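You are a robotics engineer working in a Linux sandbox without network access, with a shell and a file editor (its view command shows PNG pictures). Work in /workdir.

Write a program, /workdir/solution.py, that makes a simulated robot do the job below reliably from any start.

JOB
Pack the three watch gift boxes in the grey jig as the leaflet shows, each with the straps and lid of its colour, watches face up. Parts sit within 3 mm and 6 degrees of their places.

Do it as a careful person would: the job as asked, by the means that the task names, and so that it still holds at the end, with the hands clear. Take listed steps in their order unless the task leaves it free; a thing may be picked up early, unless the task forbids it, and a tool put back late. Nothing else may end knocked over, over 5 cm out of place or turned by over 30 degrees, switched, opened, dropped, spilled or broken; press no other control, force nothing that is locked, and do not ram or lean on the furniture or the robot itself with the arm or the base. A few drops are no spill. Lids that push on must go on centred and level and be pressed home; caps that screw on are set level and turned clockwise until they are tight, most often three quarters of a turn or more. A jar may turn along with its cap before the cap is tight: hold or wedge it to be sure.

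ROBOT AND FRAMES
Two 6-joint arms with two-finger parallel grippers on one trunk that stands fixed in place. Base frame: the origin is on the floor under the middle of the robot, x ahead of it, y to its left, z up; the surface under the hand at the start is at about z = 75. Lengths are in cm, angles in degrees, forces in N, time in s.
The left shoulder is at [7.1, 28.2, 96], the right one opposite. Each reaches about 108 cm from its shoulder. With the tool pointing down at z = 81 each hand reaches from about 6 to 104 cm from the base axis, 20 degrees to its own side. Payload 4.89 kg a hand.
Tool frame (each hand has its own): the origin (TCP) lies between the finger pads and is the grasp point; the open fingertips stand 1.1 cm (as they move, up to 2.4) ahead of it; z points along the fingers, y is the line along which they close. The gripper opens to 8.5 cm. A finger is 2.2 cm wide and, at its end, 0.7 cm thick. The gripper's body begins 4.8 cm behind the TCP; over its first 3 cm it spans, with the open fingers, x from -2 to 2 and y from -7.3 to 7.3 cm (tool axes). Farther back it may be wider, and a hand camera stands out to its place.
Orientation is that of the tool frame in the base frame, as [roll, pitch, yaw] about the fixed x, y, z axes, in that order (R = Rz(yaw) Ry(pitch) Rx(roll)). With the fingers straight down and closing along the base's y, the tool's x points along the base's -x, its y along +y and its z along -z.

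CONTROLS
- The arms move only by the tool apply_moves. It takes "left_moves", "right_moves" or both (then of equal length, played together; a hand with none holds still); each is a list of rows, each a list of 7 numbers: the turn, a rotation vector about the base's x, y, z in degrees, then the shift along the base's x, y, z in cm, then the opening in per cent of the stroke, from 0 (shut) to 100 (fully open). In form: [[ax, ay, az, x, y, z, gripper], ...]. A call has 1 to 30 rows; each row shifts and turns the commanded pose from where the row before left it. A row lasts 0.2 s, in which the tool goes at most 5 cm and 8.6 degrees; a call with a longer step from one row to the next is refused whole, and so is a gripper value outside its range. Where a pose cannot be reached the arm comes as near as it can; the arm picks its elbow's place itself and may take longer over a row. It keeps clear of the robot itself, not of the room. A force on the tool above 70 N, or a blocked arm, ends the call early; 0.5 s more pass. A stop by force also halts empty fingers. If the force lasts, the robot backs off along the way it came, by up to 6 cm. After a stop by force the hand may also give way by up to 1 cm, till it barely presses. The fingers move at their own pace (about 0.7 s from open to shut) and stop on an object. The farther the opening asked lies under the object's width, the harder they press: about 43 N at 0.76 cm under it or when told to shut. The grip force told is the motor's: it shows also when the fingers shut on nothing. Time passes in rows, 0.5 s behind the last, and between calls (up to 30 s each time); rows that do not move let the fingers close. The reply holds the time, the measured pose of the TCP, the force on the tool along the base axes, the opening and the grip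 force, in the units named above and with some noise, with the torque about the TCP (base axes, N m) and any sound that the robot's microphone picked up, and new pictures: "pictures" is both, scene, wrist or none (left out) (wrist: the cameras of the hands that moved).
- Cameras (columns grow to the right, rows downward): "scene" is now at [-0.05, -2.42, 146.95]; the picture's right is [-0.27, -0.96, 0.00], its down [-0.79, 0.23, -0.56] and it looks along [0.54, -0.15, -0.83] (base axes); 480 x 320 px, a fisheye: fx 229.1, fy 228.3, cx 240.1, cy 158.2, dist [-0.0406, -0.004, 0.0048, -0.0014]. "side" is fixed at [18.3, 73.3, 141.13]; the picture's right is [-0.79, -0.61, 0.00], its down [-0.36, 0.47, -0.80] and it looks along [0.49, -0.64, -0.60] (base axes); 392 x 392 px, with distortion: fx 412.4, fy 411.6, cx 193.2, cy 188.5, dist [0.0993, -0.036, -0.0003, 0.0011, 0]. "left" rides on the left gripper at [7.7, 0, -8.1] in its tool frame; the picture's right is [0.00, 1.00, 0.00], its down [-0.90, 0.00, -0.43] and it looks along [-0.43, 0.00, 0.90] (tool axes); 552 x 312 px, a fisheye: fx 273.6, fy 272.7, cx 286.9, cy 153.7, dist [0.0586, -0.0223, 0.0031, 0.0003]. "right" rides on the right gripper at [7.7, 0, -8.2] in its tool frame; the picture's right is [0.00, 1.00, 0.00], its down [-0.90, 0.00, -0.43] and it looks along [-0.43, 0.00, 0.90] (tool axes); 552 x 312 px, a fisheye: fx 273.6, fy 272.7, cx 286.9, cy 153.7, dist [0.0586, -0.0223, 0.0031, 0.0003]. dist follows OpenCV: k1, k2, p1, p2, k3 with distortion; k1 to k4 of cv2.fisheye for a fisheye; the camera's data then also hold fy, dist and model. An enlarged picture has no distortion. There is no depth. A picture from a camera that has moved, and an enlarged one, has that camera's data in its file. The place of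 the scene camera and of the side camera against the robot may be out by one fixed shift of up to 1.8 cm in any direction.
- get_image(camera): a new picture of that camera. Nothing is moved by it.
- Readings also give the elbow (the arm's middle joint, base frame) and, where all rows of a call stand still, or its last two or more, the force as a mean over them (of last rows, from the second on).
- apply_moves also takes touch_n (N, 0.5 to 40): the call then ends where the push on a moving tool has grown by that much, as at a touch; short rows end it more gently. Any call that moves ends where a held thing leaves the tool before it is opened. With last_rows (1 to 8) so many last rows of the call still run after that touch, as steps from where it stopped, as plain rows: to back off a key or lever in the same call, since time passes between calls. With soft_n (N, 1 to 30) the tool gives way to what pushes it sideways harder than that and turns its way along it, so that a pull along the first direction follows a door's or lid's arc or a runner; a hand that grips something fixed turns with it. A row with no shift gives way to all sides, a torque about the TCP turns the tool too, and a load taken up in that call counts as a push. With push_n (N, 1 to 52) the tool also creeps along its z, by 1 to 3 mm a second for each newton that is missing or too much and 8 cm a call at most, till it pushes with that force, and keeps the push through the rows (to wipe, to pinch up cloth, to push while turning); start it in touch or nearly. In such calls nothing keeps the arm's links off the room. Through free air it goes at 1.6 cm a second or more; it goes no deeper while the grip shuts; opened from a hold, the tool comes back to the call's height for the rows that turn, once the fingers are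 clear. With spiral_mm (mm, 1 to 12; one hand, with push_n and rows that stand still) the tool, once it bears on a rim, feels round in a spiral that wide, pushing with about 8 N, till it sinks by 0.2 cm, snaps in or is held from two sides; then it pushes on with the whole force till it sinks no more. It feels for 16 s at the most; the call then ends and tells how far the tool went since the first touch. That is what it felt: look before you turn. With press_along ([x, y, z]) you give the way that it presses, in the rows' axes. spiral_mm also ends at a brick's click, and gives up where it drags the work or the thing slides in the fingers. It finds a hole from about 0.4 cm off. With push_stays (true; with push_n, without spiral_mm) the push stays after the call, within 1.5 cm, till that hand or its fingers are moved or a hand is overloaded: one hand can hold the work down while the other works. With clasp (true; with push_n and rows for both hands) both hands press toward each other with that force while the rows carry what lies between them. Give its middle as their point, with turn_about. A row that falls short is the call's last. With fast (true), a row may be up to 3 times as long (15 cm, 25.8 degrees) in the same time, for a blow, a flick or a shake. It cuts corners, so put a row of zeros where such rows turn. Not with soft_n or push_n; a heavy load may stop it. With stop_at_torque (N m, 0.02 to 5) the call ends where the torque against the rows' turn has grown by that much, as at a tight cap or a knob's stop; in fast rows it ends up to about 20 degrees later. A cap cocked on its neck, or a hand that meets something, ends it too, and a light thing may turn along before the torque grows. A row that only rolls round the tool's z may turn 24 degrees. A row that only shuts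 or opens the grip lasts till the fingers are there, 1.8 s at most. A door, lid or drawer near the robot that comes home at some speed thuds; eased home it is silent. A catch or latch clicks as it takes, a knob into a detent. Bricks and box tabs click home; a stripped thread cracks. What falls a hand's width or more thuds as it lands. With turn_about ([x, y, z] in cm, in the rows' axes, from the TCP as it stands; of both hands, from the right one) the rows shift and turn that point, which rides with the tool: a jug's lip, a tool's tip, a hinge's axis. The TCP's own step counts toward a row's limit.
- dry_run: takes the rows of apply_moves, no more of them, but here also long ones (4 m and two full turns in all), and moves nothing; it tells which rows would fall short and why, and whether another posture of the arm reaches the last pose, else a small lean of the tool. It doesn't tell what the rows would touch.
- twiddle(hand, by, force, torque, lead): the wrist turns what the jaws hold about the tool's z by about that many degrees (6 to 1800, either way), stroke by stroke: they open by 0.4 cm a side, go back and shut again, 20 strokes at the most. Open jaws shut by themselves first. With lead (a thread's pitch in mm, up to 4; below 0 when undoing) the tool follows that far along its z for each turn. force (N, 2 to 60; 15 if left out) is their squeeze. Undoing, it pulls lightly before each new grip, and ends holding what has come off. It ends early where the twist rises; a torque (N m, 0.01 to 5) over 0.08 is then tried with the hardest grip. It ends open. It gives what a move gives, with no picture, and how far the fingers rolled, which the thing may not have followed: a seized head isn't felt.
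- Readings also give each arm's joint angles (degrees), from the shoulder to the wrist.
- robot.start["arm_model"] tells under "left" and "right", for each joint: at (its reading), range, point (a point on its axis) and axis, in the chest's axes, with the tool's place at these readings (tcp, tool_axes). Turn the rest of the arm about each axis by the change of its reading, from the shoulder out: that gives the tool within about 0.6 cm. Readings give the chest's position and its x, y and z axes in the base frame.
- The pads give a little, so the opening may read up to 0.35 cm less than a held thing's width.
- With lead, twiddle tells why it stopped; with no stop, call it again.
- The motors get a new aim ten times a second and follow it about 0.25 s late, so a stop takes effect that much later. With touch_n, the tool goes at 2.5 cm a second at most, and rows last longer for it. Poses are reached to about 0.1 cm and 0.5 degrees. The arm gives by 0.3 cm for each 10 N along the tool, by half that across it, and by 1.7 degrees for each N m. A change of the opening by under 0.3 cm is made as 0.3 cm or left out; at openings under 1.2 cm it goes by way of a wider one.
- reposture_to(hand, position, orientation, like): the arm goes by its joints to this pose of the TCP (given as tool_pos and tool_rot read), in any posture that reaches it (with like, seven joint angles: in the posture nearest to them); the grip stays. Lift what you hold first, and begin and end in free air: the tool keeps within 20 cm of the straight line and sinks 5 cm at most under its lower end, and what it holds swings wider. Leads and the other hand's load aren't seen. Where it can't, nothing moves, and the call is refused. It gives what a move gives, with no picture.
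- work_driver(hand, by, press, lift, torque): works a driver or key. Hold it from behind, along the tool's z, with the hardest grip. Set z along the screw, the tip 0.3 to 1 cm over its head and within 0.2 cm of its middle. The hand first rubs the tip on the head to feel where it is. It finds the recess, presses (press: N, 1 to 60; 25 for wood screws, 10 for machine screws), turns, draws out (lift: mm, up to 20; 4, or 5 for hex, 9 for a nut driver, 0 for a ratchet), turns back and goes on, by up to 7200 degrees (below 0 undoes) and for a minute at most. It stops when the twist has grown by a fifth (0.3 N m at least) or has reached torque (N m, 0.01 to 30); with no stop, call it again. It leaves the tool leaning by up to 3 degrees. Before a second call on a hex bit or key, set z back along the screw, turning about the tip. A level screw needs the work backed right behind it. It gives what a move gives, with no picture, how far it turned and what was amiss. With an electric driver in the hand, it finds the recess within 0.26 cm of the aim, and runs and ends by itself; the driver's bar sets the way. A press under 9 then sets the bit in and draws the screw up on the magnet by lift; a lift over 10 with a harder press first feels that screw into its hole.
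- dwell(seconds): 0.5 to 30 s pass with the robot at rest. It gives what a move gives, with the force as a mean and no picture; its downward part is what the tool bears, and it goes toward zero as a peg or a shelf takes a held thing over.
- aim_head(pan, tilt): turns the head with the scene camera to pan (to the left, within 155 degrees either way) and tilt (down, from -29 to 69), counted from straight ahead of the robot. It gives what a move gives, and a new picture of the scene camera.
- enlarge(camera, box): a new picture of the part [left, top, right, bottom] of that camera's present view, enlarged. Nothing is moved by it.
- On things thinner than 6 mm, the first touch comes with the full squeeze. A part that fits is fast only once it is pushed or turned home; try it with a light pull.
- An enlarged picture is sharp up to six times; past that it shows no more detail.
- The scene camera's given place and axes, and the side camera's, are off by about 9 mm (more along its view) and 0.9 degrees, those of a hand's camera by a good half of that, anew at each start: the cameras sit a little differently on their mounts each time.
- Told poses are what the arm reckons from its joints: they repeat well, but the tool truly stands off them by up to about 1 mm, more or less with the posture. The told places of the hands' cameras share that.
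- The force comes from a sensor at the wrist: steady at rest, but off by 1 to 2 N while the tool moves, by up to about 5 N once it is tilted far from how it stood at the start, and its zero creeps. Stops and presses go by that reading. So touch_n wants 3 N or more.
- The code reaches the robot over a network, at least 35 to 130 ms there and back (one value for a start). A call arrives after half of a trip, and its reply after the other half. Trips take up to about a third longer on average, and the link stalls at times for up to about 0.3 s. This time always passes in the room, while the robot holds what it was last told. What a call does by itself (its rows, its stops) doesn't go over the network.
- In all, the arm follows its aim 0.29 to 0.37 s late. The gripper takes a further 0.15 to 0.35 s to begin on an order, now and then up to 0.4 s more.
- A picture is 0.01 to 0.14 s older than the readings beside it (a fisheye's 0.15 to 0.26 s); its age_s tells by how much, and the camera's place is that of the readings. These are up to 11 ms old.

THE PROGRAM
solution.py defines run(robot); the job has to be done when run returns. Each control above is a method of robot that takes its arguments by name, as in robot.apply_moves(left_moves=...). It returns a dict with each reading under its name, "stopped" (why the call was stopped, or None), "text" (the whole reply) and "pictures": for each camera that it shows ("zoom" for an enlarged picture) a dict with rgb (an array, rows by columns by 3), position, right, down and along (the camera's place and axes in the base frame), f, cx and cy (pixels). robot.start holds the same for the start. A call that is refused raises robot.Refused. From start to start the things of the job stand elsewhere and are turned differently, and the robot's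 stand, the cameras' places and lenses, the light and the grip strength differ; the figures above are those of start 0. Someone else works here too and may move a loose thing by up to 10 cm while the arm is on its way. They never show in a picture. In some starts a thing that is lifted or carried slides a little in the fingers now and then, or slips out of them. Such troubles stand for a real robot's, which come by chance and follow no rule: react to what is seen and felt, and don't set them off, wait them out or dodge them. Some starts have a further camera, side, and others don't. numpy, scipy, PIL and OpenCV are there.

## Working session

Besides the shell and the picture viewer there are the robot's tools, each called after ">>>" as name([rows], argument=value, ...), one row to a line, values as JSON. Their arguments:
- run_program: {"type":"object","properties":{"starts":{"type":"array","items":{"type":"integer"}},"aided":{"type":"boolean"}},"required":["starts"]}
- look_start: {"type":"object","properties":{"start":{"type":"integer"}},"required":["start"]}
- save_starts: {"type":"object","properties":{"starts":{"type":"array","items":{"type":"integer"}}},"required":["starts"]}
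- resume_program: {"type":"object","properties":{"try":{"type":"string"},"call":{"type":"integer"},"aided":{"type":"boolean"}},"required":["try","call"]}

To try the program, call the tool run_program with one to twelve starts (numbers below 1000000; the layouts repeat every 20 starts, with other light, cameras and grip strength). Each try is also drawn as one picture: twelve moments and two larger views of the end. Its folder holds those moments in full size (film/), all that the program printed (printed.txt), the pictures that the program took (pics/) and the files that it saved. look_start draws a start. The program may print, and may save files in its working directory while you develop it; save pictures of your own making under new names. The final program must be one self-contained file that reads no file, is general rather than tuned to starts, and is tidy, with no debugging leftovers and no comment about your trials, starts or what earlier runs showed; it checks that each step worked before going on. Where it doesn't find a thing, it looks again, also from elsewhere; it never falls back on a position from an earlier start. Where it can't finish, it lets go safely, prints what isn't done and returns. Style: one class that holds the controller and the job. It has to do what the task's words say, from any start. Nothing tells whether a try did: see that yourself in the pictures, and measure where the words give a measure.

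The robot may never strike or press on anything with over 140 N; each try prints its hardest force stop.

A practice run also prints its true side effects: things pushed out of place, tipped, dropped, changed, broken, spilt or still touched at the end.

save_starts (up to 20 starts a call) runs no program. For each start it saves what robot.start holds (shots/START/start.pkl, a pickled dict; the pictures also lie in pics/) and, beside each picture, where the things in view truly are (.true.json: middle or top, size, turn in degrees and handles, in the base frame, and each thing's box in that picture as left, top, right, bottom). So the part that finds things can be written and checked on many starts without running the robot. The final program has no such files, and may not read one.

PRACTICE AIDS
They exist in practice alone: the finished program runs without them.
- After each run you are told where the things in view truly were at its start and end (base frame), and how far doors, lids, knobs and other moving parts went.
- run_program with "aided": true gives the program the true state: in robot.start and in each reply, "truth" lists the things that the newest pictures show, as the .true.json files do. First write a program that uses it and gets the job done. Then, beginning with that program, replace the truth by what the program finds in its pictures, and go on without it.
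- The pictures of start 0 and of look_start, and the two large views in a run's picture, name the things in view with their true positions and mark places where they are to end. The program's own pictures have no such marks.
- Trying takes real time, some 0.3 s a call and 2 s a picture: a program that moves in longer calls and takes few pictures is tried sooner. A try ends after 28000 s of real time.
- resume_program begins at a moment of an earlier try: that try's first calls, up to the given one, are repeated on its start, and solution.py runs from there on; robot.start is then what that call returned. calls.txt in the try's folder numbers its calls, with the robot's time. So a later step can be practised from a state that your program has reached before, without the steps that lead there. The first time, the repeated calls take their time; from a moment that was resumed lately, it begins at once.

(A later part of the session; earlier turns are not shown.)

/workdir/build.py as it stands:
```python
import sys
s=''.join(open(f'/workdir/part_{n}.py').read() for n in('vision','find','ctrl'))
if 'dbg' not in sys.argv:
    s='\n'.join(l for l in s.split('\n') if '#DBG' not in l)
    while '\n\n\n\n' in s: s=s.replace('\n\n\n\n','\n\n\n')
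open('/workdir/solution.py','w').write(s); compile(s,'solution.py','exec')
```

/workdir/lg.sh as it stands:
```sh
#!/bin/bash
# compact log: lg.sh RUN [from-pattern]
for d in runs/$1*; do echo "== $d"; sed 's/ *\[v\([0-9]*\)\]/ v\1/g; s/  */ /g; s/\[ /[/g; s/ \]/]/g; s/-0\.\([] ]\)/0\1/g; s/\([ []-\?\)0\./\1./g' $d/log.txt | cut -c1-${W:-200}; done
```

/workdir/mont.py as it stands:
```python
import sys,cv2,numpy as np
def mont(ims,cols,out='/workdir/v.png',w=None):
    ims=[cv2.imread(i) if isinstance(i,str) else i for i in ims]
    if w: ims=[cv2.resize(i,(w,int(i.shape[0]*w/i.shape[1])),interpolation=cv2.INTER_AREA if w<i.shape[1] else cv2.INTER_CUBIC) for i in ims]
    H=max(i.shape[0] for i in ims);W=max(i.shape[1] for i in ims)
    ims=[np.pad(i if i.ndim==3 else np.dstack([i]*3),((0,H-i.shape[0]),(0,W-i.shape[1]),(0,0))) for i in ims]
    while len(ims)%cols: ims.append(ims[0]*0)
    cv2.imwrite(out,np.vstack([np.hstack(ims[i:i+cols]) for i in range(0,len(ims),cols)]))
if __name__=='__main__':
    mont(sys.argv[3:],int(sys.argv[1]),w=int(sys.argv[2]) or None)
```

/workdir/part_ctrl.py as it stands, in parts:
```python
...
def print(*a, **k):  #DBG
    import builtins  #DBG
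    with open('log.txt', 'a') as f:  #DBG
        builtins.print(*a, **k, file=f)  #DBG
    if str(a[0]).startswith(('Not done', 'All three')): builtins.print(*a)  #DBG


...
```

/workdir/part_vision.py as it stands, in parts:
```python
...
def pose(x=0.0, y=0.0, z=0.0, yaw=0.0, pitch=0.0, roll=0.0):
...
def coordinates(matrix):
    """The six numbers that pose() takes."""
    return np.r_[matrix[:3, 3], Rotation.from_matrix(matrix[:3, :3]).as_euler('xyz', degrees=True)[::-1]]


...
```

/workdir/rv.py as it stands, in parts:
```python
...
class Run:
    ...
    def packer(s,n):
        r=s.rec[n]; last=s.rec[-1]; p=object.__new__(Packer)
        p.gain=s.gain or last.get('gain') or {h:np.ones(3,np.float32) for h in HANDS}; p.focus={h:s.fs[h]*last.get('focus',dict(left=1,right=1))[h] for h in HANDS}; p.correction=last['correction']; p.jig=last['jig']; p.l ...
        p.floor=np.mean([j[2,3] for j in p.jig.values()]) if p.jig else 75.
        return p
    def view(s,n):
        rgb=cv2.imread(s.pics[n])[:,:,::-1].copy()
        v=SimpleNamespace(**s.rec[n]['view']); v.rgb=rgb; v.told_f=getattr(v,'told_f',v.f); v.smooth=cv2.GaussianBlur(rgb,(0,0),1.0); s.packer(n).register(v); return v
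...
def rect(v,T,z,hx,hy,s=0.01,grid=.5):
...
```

```bash
cd /workdir && W=140 ./lg.sh 017 | sed 's/stopped in row.*as much as was asked.*/T/; s/stopped.*/S/' | head -64
```

```text
== runs/017_start110
 v1 held [-.02 0 -.05] .08 slid [.01 . -.99 -.11 -.32 -.06] .95 10.6
 base [.02 .02 .09] .67 [. -.01 .25]
(0, .25) free [.03 0 1.7] [-.2, .0, -.6] [.01, -.04, .01] 655.4 None
(0, .25) touch [.02 0 1.16] [-.9, .2, 1.2] [-.02, -.14, .02] 657.6 S
(0, .25) dwell [.02 -.01 1.16] [-.9, -.2, 1.2] [.02, -.13, .02] 658.8 None
(0, .25) push [.02 -.01 1.14] [-1.2, -.5, 2.5] [.0, -.17, .02] 660.5 None
(0, .25) push [.01 -.01 1.14] [-.8, .2, 2.5] [-.08, -.12, .02] 662.1 None
 v2 held [. . 0] .95 or [. 0 0 0 .02 -.07] .95 10.8
 base [0 .01 .12] .7 [-.03 .01 .19]
(0, -.25) free [.02 . 1.63] [-.1, .6, -.5] [-.07, -.02, .0] 667.4 None
(0, -.25) touch [.05 . 1.18] [-.5, .1, .5] [.0, -.1, .02] 669.7 S
(0, -.25) dwell [.04 .01 1.19] [-.6, .3, .0] [.03, -.09, .0] 670.8 None
(0, -.25) push [.05 . 1.15] [-1.0, .4, 3.5] [.04, -.05, .0] 672.5 None
(0, -.25) push [.07 -.01 1.16] [-.6, .6, 2.2] [.0, -.05, .0] 674.2 None
 v3 held [0 0 .] .95 or [0 0 . . .09 -.07] .95 11.1
 base [.03 -.01 -.05] .69 [. 0 .04]
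(0.25, 0) free [-.04 .06 1.62] [-.6, .1, -.1] [.01, -.1, .0] 679.2 None
(0.25, 0) touch [-.07 .03 -.08] [-.6, -1.3, .2] [-.03, -.12, -.01] 683.9 S
(0.25, 0) dwell [-.07 .03 -.09] [-.7, -.6, 2.2] [.0, -.12, -.03] 685.1 None
(0.25, 0) push [-.07 .03 -.1] [-.8, -.2, 2.7] [-.02, -.14, -.02] 686.7 None
(0.25, 0) push [-.07 .03 -.1] [-.7, -.1, 2.8] [-.04, -.11, .0] 688.4 None
 v4 held [. 0 -.01] .93 or [.01 -.01 .01 -.01 -.08 -.07] .95 10.9
 base [.01 .17 -.01] .59 [-.02 .2 -.14]
(-0.25, 0) free [.07 -.03 1.68] [-1.1, -.6, -.7] [.1, -.17, .02] 694.1 None
(-0.25, 0) touch [.09 -.07 1.14] [-.5, .0, 1.3] [.04, -.18, .01] 696.4 S
(-0.25, 0) dwell [.09 -.08 1.15] [-.6, .2, 1.2] [.01, -.17, .01] 697.5 None
(-0.25, 0) push [.1 -.07 1.09] [-.8, -.1, 2.5] [-.01, -.26, .04] 699.2 None
(-0.25, 0) push [.09 -.04 1.08] [-1.3, -2.8, 2.6] [-.06, -.33, .04] 700.9 None
 v5 held [.02 0 0] .89 slid [.02 0 .01 .02 -.65 -.06] .95 10.5
 base [.06 .19 0] .59 [0 .23 -.16]
(0, .12) free [-.05 -.04 1.67] [-.2, .4, -.4] [-.04, -.06, .01] 706.1 None
(0, .12) touch [-.04 -.06 1.17] [.1, .0, .9] [.03, -.05, .01] 708.6 S
(0, .12) dwell [-.05 -.06 1.17] [-.4, -.1, .7] [.03, -.1, .02] 709.7 None
(0, .12) push [-.04 -.07 1.16] [-.6, .0, 2.3] [.06, -.07, .01] 711.5 None
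(0, .12) push [-.03 -.09 1.14] [-.9, .5, 4.2] [.01, -.07, .02] 713.2 None
 v6 held [. 0 -.01] .95 or [. 0 .01 -.01 -.01 -.06] .95 10.4
 base [.07 .18 -.01] .61 [.14 .09 .14]
(0, -.12) free [.04 -.01 1.63] [-.9, -.2, -.1] [.05, -.16, .02] 718.5 None
(0, -.12) touch [-.04 -.01 -.11] [-.6, -.1, 2.5] [.15, -.07, .04] 723.0 None
(0, -.12) dwell [-.04 -.01 -.11] [-1.1, -.2, 2.7] [.15, -.14, .02] 724.1 None
(0, -.12) push [-.04 -.02 -.12] [-1.3, .6, 3.9] [.14, -.11, .02] 725.8 None
(0, -.12) push [-.03 -.02 -.11] [-.4, .3, 2.0] [.1, -.06, .02] 727.5 None
 v7 held [0 . .01] .95 or [0 . . . .09 -.07] .95 10.9
 base [.02 .05 -.03] .71 [.01 .06 -.03]
(0, 0) free [.05 -.02 1.68] [-.9, -.6, -.2] [.1, -.15, .02] 733.1 None
(0, 0) touch [-.05 -.06 -.1] [-.2, -.3, 1.0] [.06, -.03, .03] 738.0 S
(0, 0) dwell [-.06 -.06 -.1] [-.6, .3, 1.0] [-.01, -.07, .03] 739.1 None
(0, 0) push [-.06 -.06 -.11] [-.7, -.5, 2.9] [.15, -.08, .02] 740.8 None
(0, 0) push [-.06 -.06 -.11] [-.9, .0, 2.7] [.08, -.09, .01] 742.5 None
t: 744.2
left_tool_pos: [57.5, -4.37, 83.5]
left_tool_rot: [-180.0, -.5, -179.9]
left_ft_force: [-.7, .3, -1.0]
left_moment: [-.03, -.11, .0]
left_finger_gap: 5.37
left_grip_force: 10.1
left_joint angles: [30.8, 37.2, .0, 87.0, 123.9, 89.7, 30.9]
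left_elbow: [27.7, 28.22, 129.79]
right_tool_pos: [48.07, -48.03, 98.07]
right_tool_rot: [-179.8, .1, -179.9]
right_ft_force: [.6, -.7, -.5]
right_moment: [.08, .1, .01]
right_finger_gap: 8.53
```

```bash
cd /workdir && cat > t1.py <<'E'
from rv import *
r=Run('016_start110'); ims=[]
for n in (131,135):
    v=r.view(n); p=r.packer(n); nest=p.nests[2]; J=p.jig[v.name]
    B=J@nest.packed['inlay']; im=rect(v,B@pose(-3.5),2.0,3.5,3.2,.008,0)
    for y in (-2.45,2.45): k=int(round((3.2-y)/.008)); im[::6,k]=(0,0,255)
    im[int(round((3.5+2.25)/.008)),::6]=(0,0,255)
    ims.append(im)
    print({k:coordinates(np.linalg.inv(nest.place)@w).round(2)[[0,1,3]].tolist() for k,w in nest.packed.items()})
    print(coordinates(J),coordinates(p.jig['right']),coordinates(r.rec[n+1]['held'].grip),coordinates(v.hand))
mont(ims,2)
E
python3 build.py dbg; python3 t1.py
```

```text
{'bottom': [-0.06, -0.01, 0.03], 'straps': [-0.14, 0.03, -0.15], 'inlay': [-0.1, 0.01, 0.01], 'watch': [2.28, 0.04, -0.4], 'charger': [-2.97, -0.03, 0.01]}
[57.48  5.01 74.99  0.08  0.    0.  ] [57.64  5.01 75.    0.05  0.    0.  ] [-0.01 -0.01 -4.01 -0.02 -0.06 -0.17] [60.58 -4.56 84.64  0.58 -0.06  0.1 ]
{'bottom': [-0.06, -0.01, 0.03], 'straps': [-0.14, 0.03, -0.15], 'inlay': [-0.1, 0.01, 0.01], 'watch': [2.28, 0.04, -0.4], 'charger': [-2.97, -0.03, 0.01]}
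[57.48  5.01 74.99  0.08  0.    0.  ] [57.64  5.01 75.    0.05  0.    0.  ] [-0.   -0.02 -4.   -0.04 -0.06 -0.17] [60.59 -4.46 85.55  0.13  0.01 -0.19]
```

View /workdir/v.png

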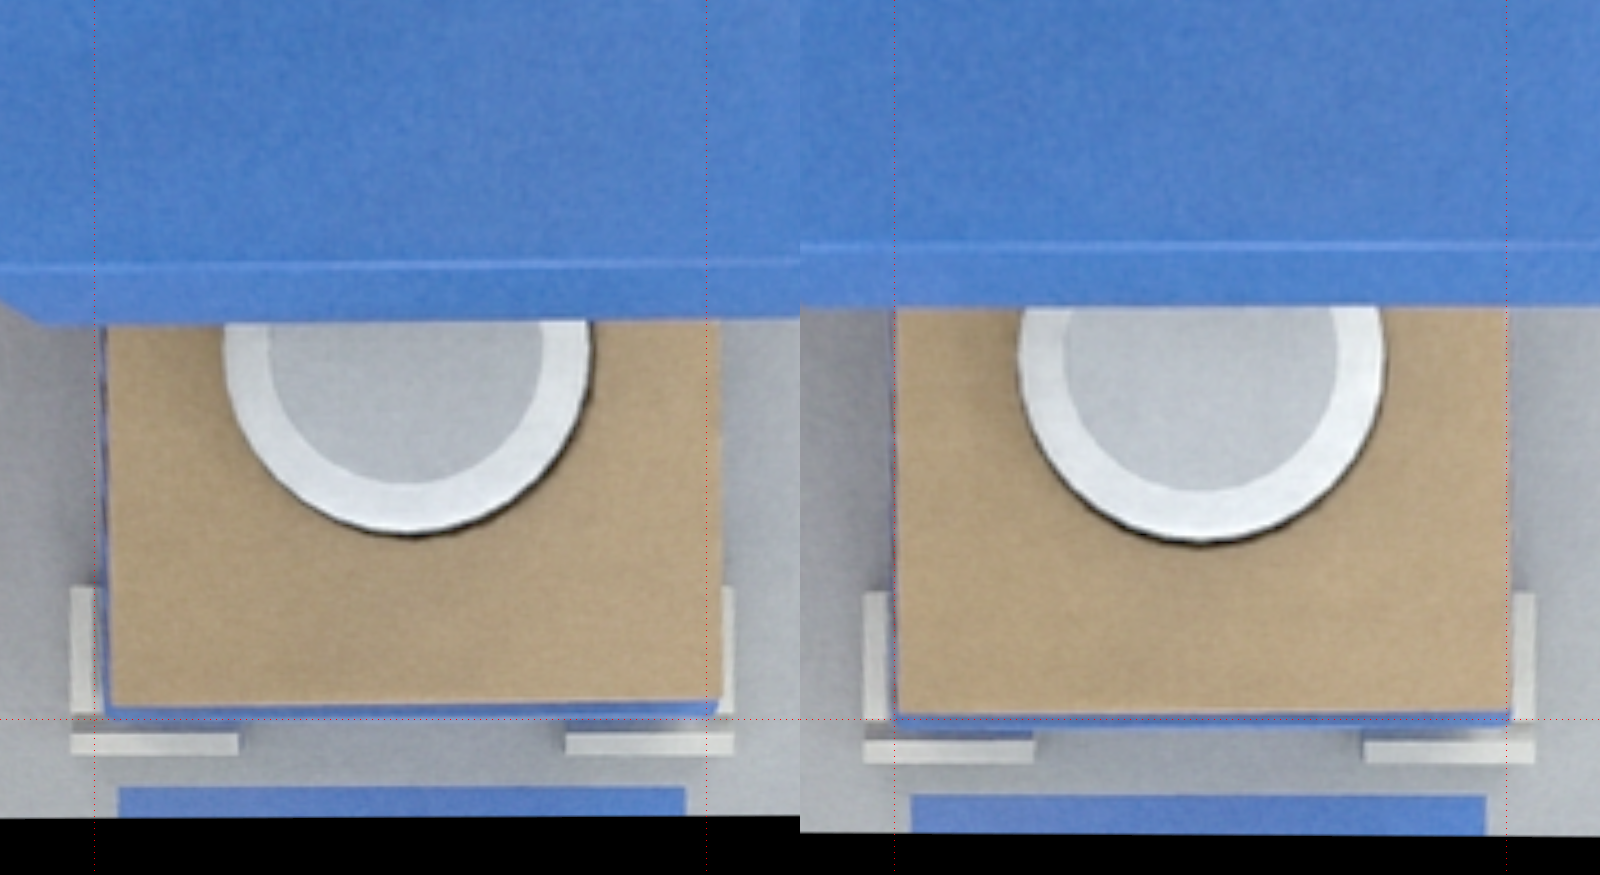

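```bash
cd /workdir && wc -l part_*.py && cat part_vision.py
```

```text
  830 part_ctrl.py
  183 part_find.py
  420 part_vision.py
 1433 total
"""Packs three watch gift boxes in the jig, in the order that the leaflet shows.

Lengths are in cm and angles in degrees.  A pose is a 4 x 4 matrix.  The frame of a part lies in the
middle of its underside, x along its length (away from the jig's tag once it is packed) and z up.  The
frame of a hand is its tool frame turned so that z is up and the camera looks along +x.
"""
from itertools import permutations
from types import SimpleNamespace

import cv2
import numpy as np
from scipy.ndimage import distance_transform_edt, gaussian_filter1d, maximum_filter
from scipy.optimize import least_squares
from scipy.spatial.transform import Rotation

HANDS = ('left', 'right')
COLOURS = ('black', 'pink', 'blue')
COLOURED = ('bottom', 'straps', 'lid')
TOOL_TO_HAND = np.diag([-1.0, 1.0, -1.0])
STROKE = 8.5
TIP_REACH = ([0, 1.5, 2.8, 3.3, 4.5, 5.4, 6.5, 7.5, 8.5], [2.46, 2.45, 2.39, 2.34, 2.19, 2.03, 1.76, 1.45, 1.1])
PAD_HALF_WIDTH, PAD_THICKNESS = 1.1, 0.7
TABLE_Z = 75.0
PLATE_HEIGHT, PLATE_SHIFT, NEST_PITCH, TAG_X = 0.6, 0.75, 9.5, -7.49
LEAFLET_HALF_WIDTH, LEAFLET_HEIGHT, LEAFLET_LEAN = 21.0, 26.7, 14.7
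FACE_CELL = 0.05


# ---------------------------------------------------------------- poses

def pose(x=0.0, y=0.0, z=0.0, yaw=0.0, pitch=0.0, roll=0.0):
    angles = np.radians([yaw, pitch, roll])
    (cy, cp, cr), (sy, sp, sr) = np.cos(angles), np.sin(angles)
    return np.array([[cy * cp, cy * sp * sr - sy * cr, cy * sp * cr + sy * sr, x],
                     [sy * cp, sy * sp * sr + cy * cr, sy * sp * cr - cy * sr, y],
                     [-sp, cp * sr, cp * cr, z],
                     [0, 0, 0, 1]])


def coordinates(matrix):
    """The six numbers that pose() takes."""
    return np.r_[matrix[:3, 3], Rotation.from_matrix(matrix[:3, :3]).as_euler('xyz', degrees=True)[::-1]]


def offset(origin, other):
    """The coordinates of one pose as seen from another."""
    return coordinates(np.linalg.inv(origin) @ other)


def carry(matrix, points):
    return np.asarray(points, float) @ matrix[:3, :3].T + matrix[:3, 3]


def corners(xs, ys, zs):
    return np.array([(x, y, z) for x in xs for y in ys for z in zs], float)


def tip_reach(gap):
    """How far the fingertips stand below the TCP at this opening."""
    return float(np.interp(gap, *TIP_REACH))


# ---------------------------------------------------------------- shapes of the things

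def ring(half_x, half_y, radius=0.0, spacing=0.3):
    """Points round a rounded rectangle, with their outward normals; sharp corners are left out."""
    points, normals = [], []
    for quarter in range(4):
        out = np.array([np.cos(quarter * np.pi / 2), np.sin(quarter * np.pi / 2)])
        along = np.array([-out[1], out[0]])
        away, half = (half_y, half_x - radius) if quarter % 2 else (half_x, half_y - radius)
        count = int(round(2 * half / spacing))
        for step in range(count):
            points.append(out * away + along * half * ((2 * step + 1) / count - 1))
            normals.append(out)
        count = int(round(radius * np.pi / 2 / spacing))
        for step in range(count):
            angle = (step + 0.5) / count * np.pi / 2
            normals.append(out * np.cos(angle) + along * np.sin(angle))
            points.append(out * (away - radius) + along * half + normals[-1] * radius)
    return np.array(points), np.array(normals)


def edge_table(rows, **more):
    return SimpleNamespace(points=rows[:, :3], tangents=rows[:, 3:6], above=rows[:, 6:9], below=rows[:, 9:], **more)


def make_shape(length, width, height, radius=0.0, profile=None, marks=(), paint=(), detail=1.0, spacing=0.3,
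               middle=0.0, lugs=0.0):
    """Describes a slab by its edges and by the brightness pattern on its top.

    profile lists (inset, z) of the side from top to bottom; marks are the outlines on the top, as
    (x, y, half_x, half_y, radius); paint lists such outlines with a brightness and a line width.
    lugs is the half width of the stretch at each end where something else makes the outline.
    An edge point shows when one of the faces above and below it looks at the camera and the other doesn't.
    """
    rows = []
    up = np.array([0.0, 0.0, 1.0])

    def add(points, normals, z, above, below):
        count = len(points)
        rows.append(np.c_[points, np.full(count, z), -normals[:, 1], normals[:, 0], np.zeros(count),
                          np.broadcast_to(above, (count, 3)), np.broadcast_to(below, (count, 3))])

    points, normals = ring(length / 2, width / 2, radius, spacing)
    points, normals = (values[np.abs(points[:, 1]) >= lugs] for values in (points + (middle, 0), normals))
    profile = profile or [(0.0, height), (0.0, 0.0)]
    faces = [up] + [np.c_[normals * (z0 - z1), np.full(len(points), i0 - i1)]
                    for (i0, z0), (i1, z1) in zip(profile, profile[1:])] + [-up]
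    for level, (inset, z) in enumerate(profile):
        sharp_top = level == 0 and len(profile) == 2
        add(points - inset * normals, normals, z, faces[level], -up if sharp_top else faces[level + 1])
    for x, y, half_x, half_y, bend in marks:
        points, normals = ring(half_x, half_y, bend, spacing)
        add(points + (x, y), normals, height, up, -up)

    x, y = np.meshgrid(np.arange(0.25 - length / 2, length / 2 - 0.25, FACE_CELL),
                       np.arange(0.25 - width / 2, width / 2 - 0.25, FACE_CELL), indexing='ij')
    pattern = np.zeros(x.shape, np.float32)
    for x0, y0, half_x, half_y, bend, value, line in paint:
        distance = outline_distance(x - x0, y - y0, half_x, half_y, bend)
        pattern[np.abs(distance) < line / 2 if line else distance < 0] = value
    inside = outline_distance(x, y, length / 2, width / 2, radius) < -0.2
    return edge_table(np.vstack(rows), length=length, width=width, height=height, radius=radius, middle=middle,
                      face=np.stack([x + middle, y, np.full(x.shape, height)], -1), pattern=pattern, inside=inside,
                      detail=detail, rim=max(z for inset, z in profile if inset == 0))


def outline_distance(x, y, half_x, half_y, radius=0.0):
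    """Signed distance to a rounded rectangle round the origin."""
    dx, dy = np.abs(x) - half_x + radius, np.abs(y) - half_y + radius
    return np.hypot(np.maximum(dx, 0), np.maximum(dy, 0)) + np.minimum(np.maximum(dx, dy), 0) - radius


def eased(height, radius, facets=2):
    """The profile of a side whose upper and lower edges are rounded."""
    bend = [(radius * (1 - np.sin(angle)), radius * (1 - np.cos(angle))) for angle in np.linspace(0, np.pi / 2, facets + 1)]
    return [(inset, height - z) for inset, z in bend] + bend[::-1]


def make_leaflet():
    """The foot and the two slanting sides of the standing leaflet; its frame lies in the middle of the foot."""
    slant = np.array([LEAFLET_LEAN, 0.0, LEAFLET_HEIGHT])
    points = [(0.0, y, 0.2) for y in np.linspace(-1, 1, 60) * (LEAFLET_HALF_WIDTH - 0.5)]
    points += [slant * t + (0, side * LEAFLET_HALF_WIDTH, 0) for side in (-1, 1) for t in np.linspace(0.03, 0.6, 20)]
    tangents = np.array([(0.0, 1.0, 0.0)] * 60 + [slant / np.linalg.norm(slant)] * 40)
    up = np.tile([0.0, 0.0, 1.0], (100, 1))
    return edge_table(np.c_[points, tangents, up, -up])


POCKETS = {'watch': (2.4, 0.0, 2.2, 1.7, 0.0), 'charger': (-3.0, 0.0, 1.46, 1.46, 1.46)}
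STRAPS = [(0.0, 1.03, 5.06, 0.86, 0.25), (1.65, -1.03, 3.42, 0.86, 0.25)]
WATCH_SCREEN, WATCH_BAR = (0.0, 0.0, 1.54, 1.3, 0.0), (-0.56, 0.0, 0.065, 0.65, 0.0)
CHARGER_DISC = (0.0, 0.0, 1.05, 1.05, 1.05)
LID_LOGO = [(2.15, 0.0, 0.8, 0.79, 0.1, 1, 0.08), (-2.15, 0.0, 0.8, 0.79, 0.1, 1, 0.08),
            (0.0, 0.0, 1.35, 1.31, 0.3, 1, 0.12), (0.0, 0.0, 0.78, 0.0, 0.0, 1, 0.08)]
SHAPES = {
    'bottom': make_shape(12.0, 5.4, 1.9, profile=eased(1.9, 0.04), marks=[(0.0, 0.0, 5.85, 2.55, 0.0)]),
    'straps': make_shape(11.0, 4.5, 1.0, marks=STRAPS,
                         paint=[strap + (-1, 0) for strap in STRAPS] + [(-2.28, -1.03, 0.55, 0.94, 0.0, -0.5, 0)]),
    'inlay': make_shape(11.5, 4.9, 2.0, marks=POCKETS.values(), paint=[p + (-1, 0) for p in POCKETS.values()]),
    'watch': make_shape(3.8, 3.2, 1.15, 0.7, eased(1.15, 0.42, 4), marks=[WATCH_SCREEN, WATCH_BAR], detail=0.5,
                        spacing=0.12, lugs=1.15,
                        paint=[WATCH_BAR + (1, 0), (0.19, 0.0, 0.27, 1.0, 0.0, 0.6, 0)]),
    'charger': make_shape(2.8, 2.8, 1.0, 1.4, [(0.0, 0.94), (0.0, 0.24)], marks=[CHARGER_DISC],
                          paint=[CHARGER_DISC + (-1, 0)], spacing=0.12),
    'lid': make_shape(12.0, 5.4, 2.4, profile=eased(2.4, 0.04), paint=LID_LOGO, detail=0.25),
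}
JIG = make_shape(15.5, 28.98, PLATE_HEIGHT, profile=[(0.1, 0.6), (0.03, 0.57), (0.0, 0.5), (0.0, 0.0)],
                 marks=[(TAG_X, k * NEST_PITCH, 0.64, 2.8, 0.0) for k in (-1, 0, 1)], spacing=0.5, middle=-PLATE_SHIFT)
LEAFLET = make_leaflet()
WATCH_CYAN = make_shape(3.8, 3.2, 1.15, 0.7, paint=[WATCH_BAR + (1, 0)], detail=0.5)


def solid(kind):
    """The corners of the box that holds a part."""
    shape = SHAPES[kind]
    return corners((-shape.length / 2, shape.length / 2), (-shape.width / 2, shape.width / 2), (0, shape.height))


def finger_blocks(gap):
    """Convex blocks, in the hand's frame, that hold the fingers and their links."""
    inner, tip = gap / 2, -tip_reach(gap)
    blocks = []
    for side in (-1, 1):
        pad = np.vstack([corners((-1.15, 1.15), (inner, inner + 0.75), (tip,)),
                         corners((-1.15, 1.15), (inner, inner + 1.6), (tip + 3.8,))])
        link = np.vstack([corners((-1.6, 1.6), (inner + 0.3, inner + 2.4), (tip + 3.6,)),
                          corners((-2.0, 2.0), (min(inner, 2.0), inner + 3.4), (tip + 5.6,))])
        blocks += [pad * (1, side, 1), link * (1, side, 1)]
    return blocks


# ---------------------------------------------------------------- pictures

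def project(view, points):
    """Pixels of points in an enlarged picture, with pixel middles at whole numbers."""
    local = (np.asarray(points, float) - view.camera[:3, 3]) @ view.camera[:3, :3]
    return local[..., :2] / np.maximum(local[..., 2:], 0.5) * view.f + view.centre


def sample(image, pixels):
    """The image's values at these pixels; zero outside it."""
    count = pixels.size // 2
    flat = np.resize(pixels.astype(np.float32), (count // 256 + 1, 256, 2))
    values = cv2.remap(image, flat, None, cv2.INTER_LINEAR).astype(np.float32)
    return values.reshape(flat.size // 2, -1)[:count].reshape(pixels.shape[:-1] + image.shape[2:])


def cover(view, blocks, margin=0.0):
    """The mask of the pixels that these convex blocks take up, grown by a margin in cm."""
    mask = np.zeros(view.rgb.shape[:2], np.uint8)
    for block in blocks:
        hull = cv2.convexHull(np.round(project(view, block)).astype(np.int32))
        cv2.fillConvexPoly(mask, hull, 1)
        if margin:
            cv2.polylines(mask, [hull], True, 1, int(np.ceil(2 * margin * pixels_per_cm(view, block))))
    return mask > 0


def pixels_per_cm(view, points):
    return view.f / max(float((np.mean(points, 0) - view.camera[:3, 3]) @ view.camera[:3, 2]), 2.0)


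def shows(view, points):
    """Which points lie in the picture and are not behind the fingers or what they hold."""
    return sample(view.clear, project(view, points)) == 255


def white_gain(pixels):
    """The factors for red, green and blue that make the pale ones among these pixels grey."""
    pixels = pixels[(pixels.min(1) > 0.75 * pixels.max(1)) & (pixels.max(1) < 250)].astype(np.float32)
    if len(pixels) < 20:
        return np.ones(3, np.float32)
    pale = pixels[pixels[:, 1] >= np.percentile(pixels[:, 1], 70)]
    return np.median(pale.mean(1, keepdims=True) / np.maximum(pale, 1), 0)


def colours_at(view, points):
    """Red, green and blue at these points, with the camera's colour cast taken out."""
    return np.minimum(sample(view.smooth, project(view, points)) * view.gain, 255 * view.gain.min())


def materials(view, points):
    """How much the picture looks like each material at these points, from 0 to 1."""
    def ramp(value, low, high):
        return np.clip((value - low) / (high - low), 0, 1)

    colours = colours_at(view, points)
    level = np.log(colours + 8)
    red, blue = level[..., 0] - level[..., 1], level[..., 2] - level[..., 1]
    maps = {'green': ramp(-np.maximum(red, blue), 0.05, 0.13),
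            'blue': ramp(blue, 0.15, 0.3) * ramp(-red, 0.02, 0.15),
            'pink': ramp(red, 0.08, 0.17) * ramp(blue, -0.07, 0.0) * ramp(colours[..., 0], 45, 75),
            'brown': ramp(red - blue, 0.15, 0.3) * ramp(-blue, 0.03, 0.11) * ramp(red, -0.06, 0.02)}
    maps['neutral'] = np.clip(1 - sum(maps.values()), 0, 1)
    maps['white'] = maps['neutral'] * ramp(colours.max(-1), 80, 125)
    maps['black'] = maps['neutral'] - maps['white']
    return maps


def edge_strength(view, shape, where, reach, lowest):
    """For the shape's edge points that show: the picture's edges across them, within reach (cm)."""
    sight = carry(np.linalg.inv(where), view.camera[:3, 3]) - shape.points
    seen = ((sight * shape.above).sum(1) > 0) != ((sight * shape.below).sum(1) > 0)
    seen &= (shape.points[:, 2] >= lowest) & shows(view, carry(where, shape.points))
    if not seen.any():
        return None
    points = shape.points[seen]
    pixels = project(view, carry(where, points))
    along = project(view, carry(where, points + 0.01 * shape.tangents[seen])) - pixels
    along /= np.linalg.norm(along, axis=1, keepdims=True) + 1e-9
    across = along[:, ::-1] * (-1, 1)
    scale = pixels_per_cm(view, carry(where, points))
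    count = int(2 * (reach * scale + 4))
    steps = np.arange(-count, count + 1) / 2
    grid = pixels[:, None] + steps[:, None] * across[:, None]
    profile = sample(view.rgb, grid[:, :, None] + np.arange(-2, 3)[:, None] * along[:, None, None]).mean(2)
    slope = np.linalg.norm(gaussian_filter1d(profile, 1.8, axis=1, order=1, mode='nearest'), axis=2) * 2
    peak = (slope == maximum_filter(slope, (1, 5))) & (sample(view.clear, grid) == 255)
    peak[:, :4] = peak[:, -4:] = False
    before, after = np.roll(slope, 1, 1), np.roll(slope, -1, 1)
    places = steps + 0.25 * (after - before) / np.maximum(2 * slope - before - after, 1e-6) * peak
    return SimpleNamespace(points=points, pixels=pixels, across=across, places=places, scale=scale,
                           strength=peak * slope ** 2 / (slope ** 2 + 0.36 * (profile.mean(2) + 20)))


def fit_edges(shape, scene, start, spread, reaches, lowest=-1.0):
    """Adjusts parameters until the shape's edges lie on edges in the pictures.

    scene(parameters) gives the (view, pose) pairs; spread is how far each parameter may be from its
    start, 0 to keep it.  Returns the parameters and the share of the edge points that found an edge.
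    """
    start, spread = np.array(start, float), np.array(spread, float)
    free = np.flatnonzero(spread)
    values, support = start.copy(), 0.0
    for reach in reaches:
        cuts = [edge_strength(view, shape, where, 2 * reach, lowest) for view, where in scene(values)]
        if sum(len(cut.points) for cut in cuts if cut) < 10:
            return values, 0.0

        def shifts(parameters):
            return [((project(view, carry(where, cut.points)) - cut.pixels) * cut.across).sum(1)
                    for (view, where), cut in zip(scene(parameters), cuts) if cut]

        slopes = np.stack([np.concatenate(shifts(values + 1e-3 * np.eye(len(values))[k])) / 1e-3 for k in free], 1)
        for _ in range(3):
            misses, weights, found = [], [], []
            for cut, shift in zip(filter(None, cuts), shifts(values)):
                width = max(reach * cut.scale, 0.8)
                miss = cut.places - shift[:, None]
                liking = cut.strength * np.exp(-0.5 * (miss / width) ** 2)
                best = np.arange(len(miss)), liking.argmax(1)
                misses.append(miss[best])
                found.append(liking[best])
                weights.append(liking[best] / width ** 2)
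            misses, weights = np.concatenate(misses), np.concatenate(weights)
            normal = slopes.T @ (slopes * weights[:, None]) + np.diag(spread[free] ** -2.0)
            values[free] += np.linalg.solve(normal, slopes.T @ (weights * misses) - (values - start)[free] / spread[free] ** 2)
            support = float(np.concatenate(found).mean())
    return values, support


def search_edges(shape, views, where, ranges, lowest=-1.0):
    """The poses near this one whose edges meet the most edges in the pictures, best first; ranges are per coordinate."""
    size = np.ptp(shape.points[:, :2], axis=0).max() / 2
    free = np.flatnonzero(ranges)
    lever = np.array([1, 1, 1] + [np.radians(size)] * 3)
    step = max(ranges * lever) / 8
    axes = [np.linspace(-ranges[k], ranges[k], 2 * int(np.ceil(ranges[k] * lever[k] / step)) + 1) for k in free]
    trials = np.stack(np.meshgrid(*axes, indexing='ij'), -1).reshape(-1, len(free))
    scores = -1e-3 * ((trials / np.array(ranges)[free]) ** 2).sum(1)
    for view in views:
        cut = edge_strength(view, shape, where, 14 * step, lowest)
        if cut is None:
            continue
        moved = [project(view, carry(where @ pose(*1e-3 * np.eye(6)[k]), cut.points)) for k in free]
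        slopes = np.stack([((pixels - cut.pixels) * cut.across).sum(1) / 1e-3 for pixels in moved])
        width = max(1.2 * step * cut.scale, 1.5)
        span = np.arange(-int(2 * width), int(2 * width) + 1)
        table = np.max([np.roll(cut.strength, k, 1) * np.exp(-0.5 * (k / width) ** 2) for k in span], 0)
        columns = np.clip(np.rint(2 * trials @ slopes).astype(int) + table.shape[1] // 2, 0, table.shape[1] - 1)
        scores += table[np.arange(len(table)), columns].sum(1)
    tops = np.flatnonzero(scores == maximum_filter(scores.reshape([len(axis) for axis in axes]), 3).ravel())
    return [where @ pose(*trials[k] @ np.eye(6)[free]) for k in tops[np.argsort(-scores[tops])[:5]]]


def locate(shape, views, where, spread, ranges=None, lowest=-1.0, tries=4):
    """Refines a pose from pictures, after a search if ranges are given.  Returns it and the share of its edges found."""
    def fit(start, reach):
        change, support = fit_edges(shape, lambda c: [(view, start @ pose(*c)) for view in views], np.zeros(6), spread,
                                    (reach, reach / 2, 0.025), lowest)
        return start @ pose(*change), support

    fits = [fit(where, 0.04)] if ranges is None or tries > 1 else []
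    if ranges is not None:
        starts = search_edges(shape, views, where, np.array(ranges, float), lowest)
        fits += [fit(start, max(max(ranges[:3]) / 8, 0.06)) for start in starts[:tries]]
    return max(fits, key=lambda fit: fit[1])


def without(view, blocks, margin=0.06):
    """The picture with what lies behind these convex blocks marked as hidden."""
    return SimpleNamespace(**{**vars(view), 'clear': view.clear * ~cover(view, blocks, margin)})


def stack_shape(view, layers, origin):
    """One shape, in the frame origin, of the top edges that show of things piled up: (shape, pose) from the top down."""
    rows = []
    for shape, where in layers:
        local = np.linalg.inv(origin) @ where
        used = (shape.points[:, 2] > shape.height - 0.25) & shows(view, carry(where, shape.points))
        vectors = [vector @ local[:3, :3].T for vector in (shape.tangents, shape.above, shape.below)]
        rows.append(np.c_[carry(local, shape.points), *vectors][used])
        view = without(view, [carry(where, shape.points)])
    return edge_table(np.vstack(rows))


def pattern_match(view, shape, where, mix=(0, 1, 0)):
    """Correlation of the detail painted on the shape's top with a mix of the picture's red, green and blue."""
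    points = carry(where, shape.face)
    used = shape.inside & shows(view, points)
    if used.sum() < 0.3 * shape.inside.sum():
        return 0.0
    weight = used.astype(np.float32)

    def detail(image, blur):
        fine, coarse = (cv2.GaussianBlur(image * weight, (0, 0), b) / (cv2.GaussianBlur(weight, (0, 0), b) + 1e-6)
                        for b in (blur, shape.detail / FACE_CELL))
        return (fine - coarse)[used]

    expected = detail(shape.pattern, max(1.0, 18 / pixels_per_cm(view, where[None, :3, 3])))
    found = detail(sample(view.rgb, project(view, points)) @ np.float32(mix), 1.0)
    return float(expected @ found / (np.linalg.norm(expected) * np.sqrt(found @ found + len(found)) + 1e-6))


def top_points(view, shape, where):
    """Points spread over what shows of the shape's top."""
    points = carry(where, shape.face[::3, ::3][shape.inside[::3, ::3]])
    return points[shows(view, points)]


def share(view, shape, where, material):
    """How much of the top that shows has this material's colour."""
    points = top_points(view, shape, where)
    return float(materials(view, points)[material].mean()) if len(points) else 0.0


def tint(view, shape, where):
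    """The colour of the darker part of a top, which neither print nor shine disturbs.  Bright light bleaches pink."""
    points = top_points(view, shape, where)
    colours = colours_at(view, points[materials(view, points)['green'] < 0.5]) if len(points) else points
    if len(colours) <= 0.6 * len(points):
        return None
    red, green, blue = np.log(np.median(colours[colours[:, 1] <= np.percentile(colours[:, 1], 40)], 0) + 8)
    if blue - red > 0.33:
        return 'blue'
    if green - blue > 0.1:
        return 'brown'
    return 'pink' if red - green > 0.12 or green > np.log(213) else 'black'
```

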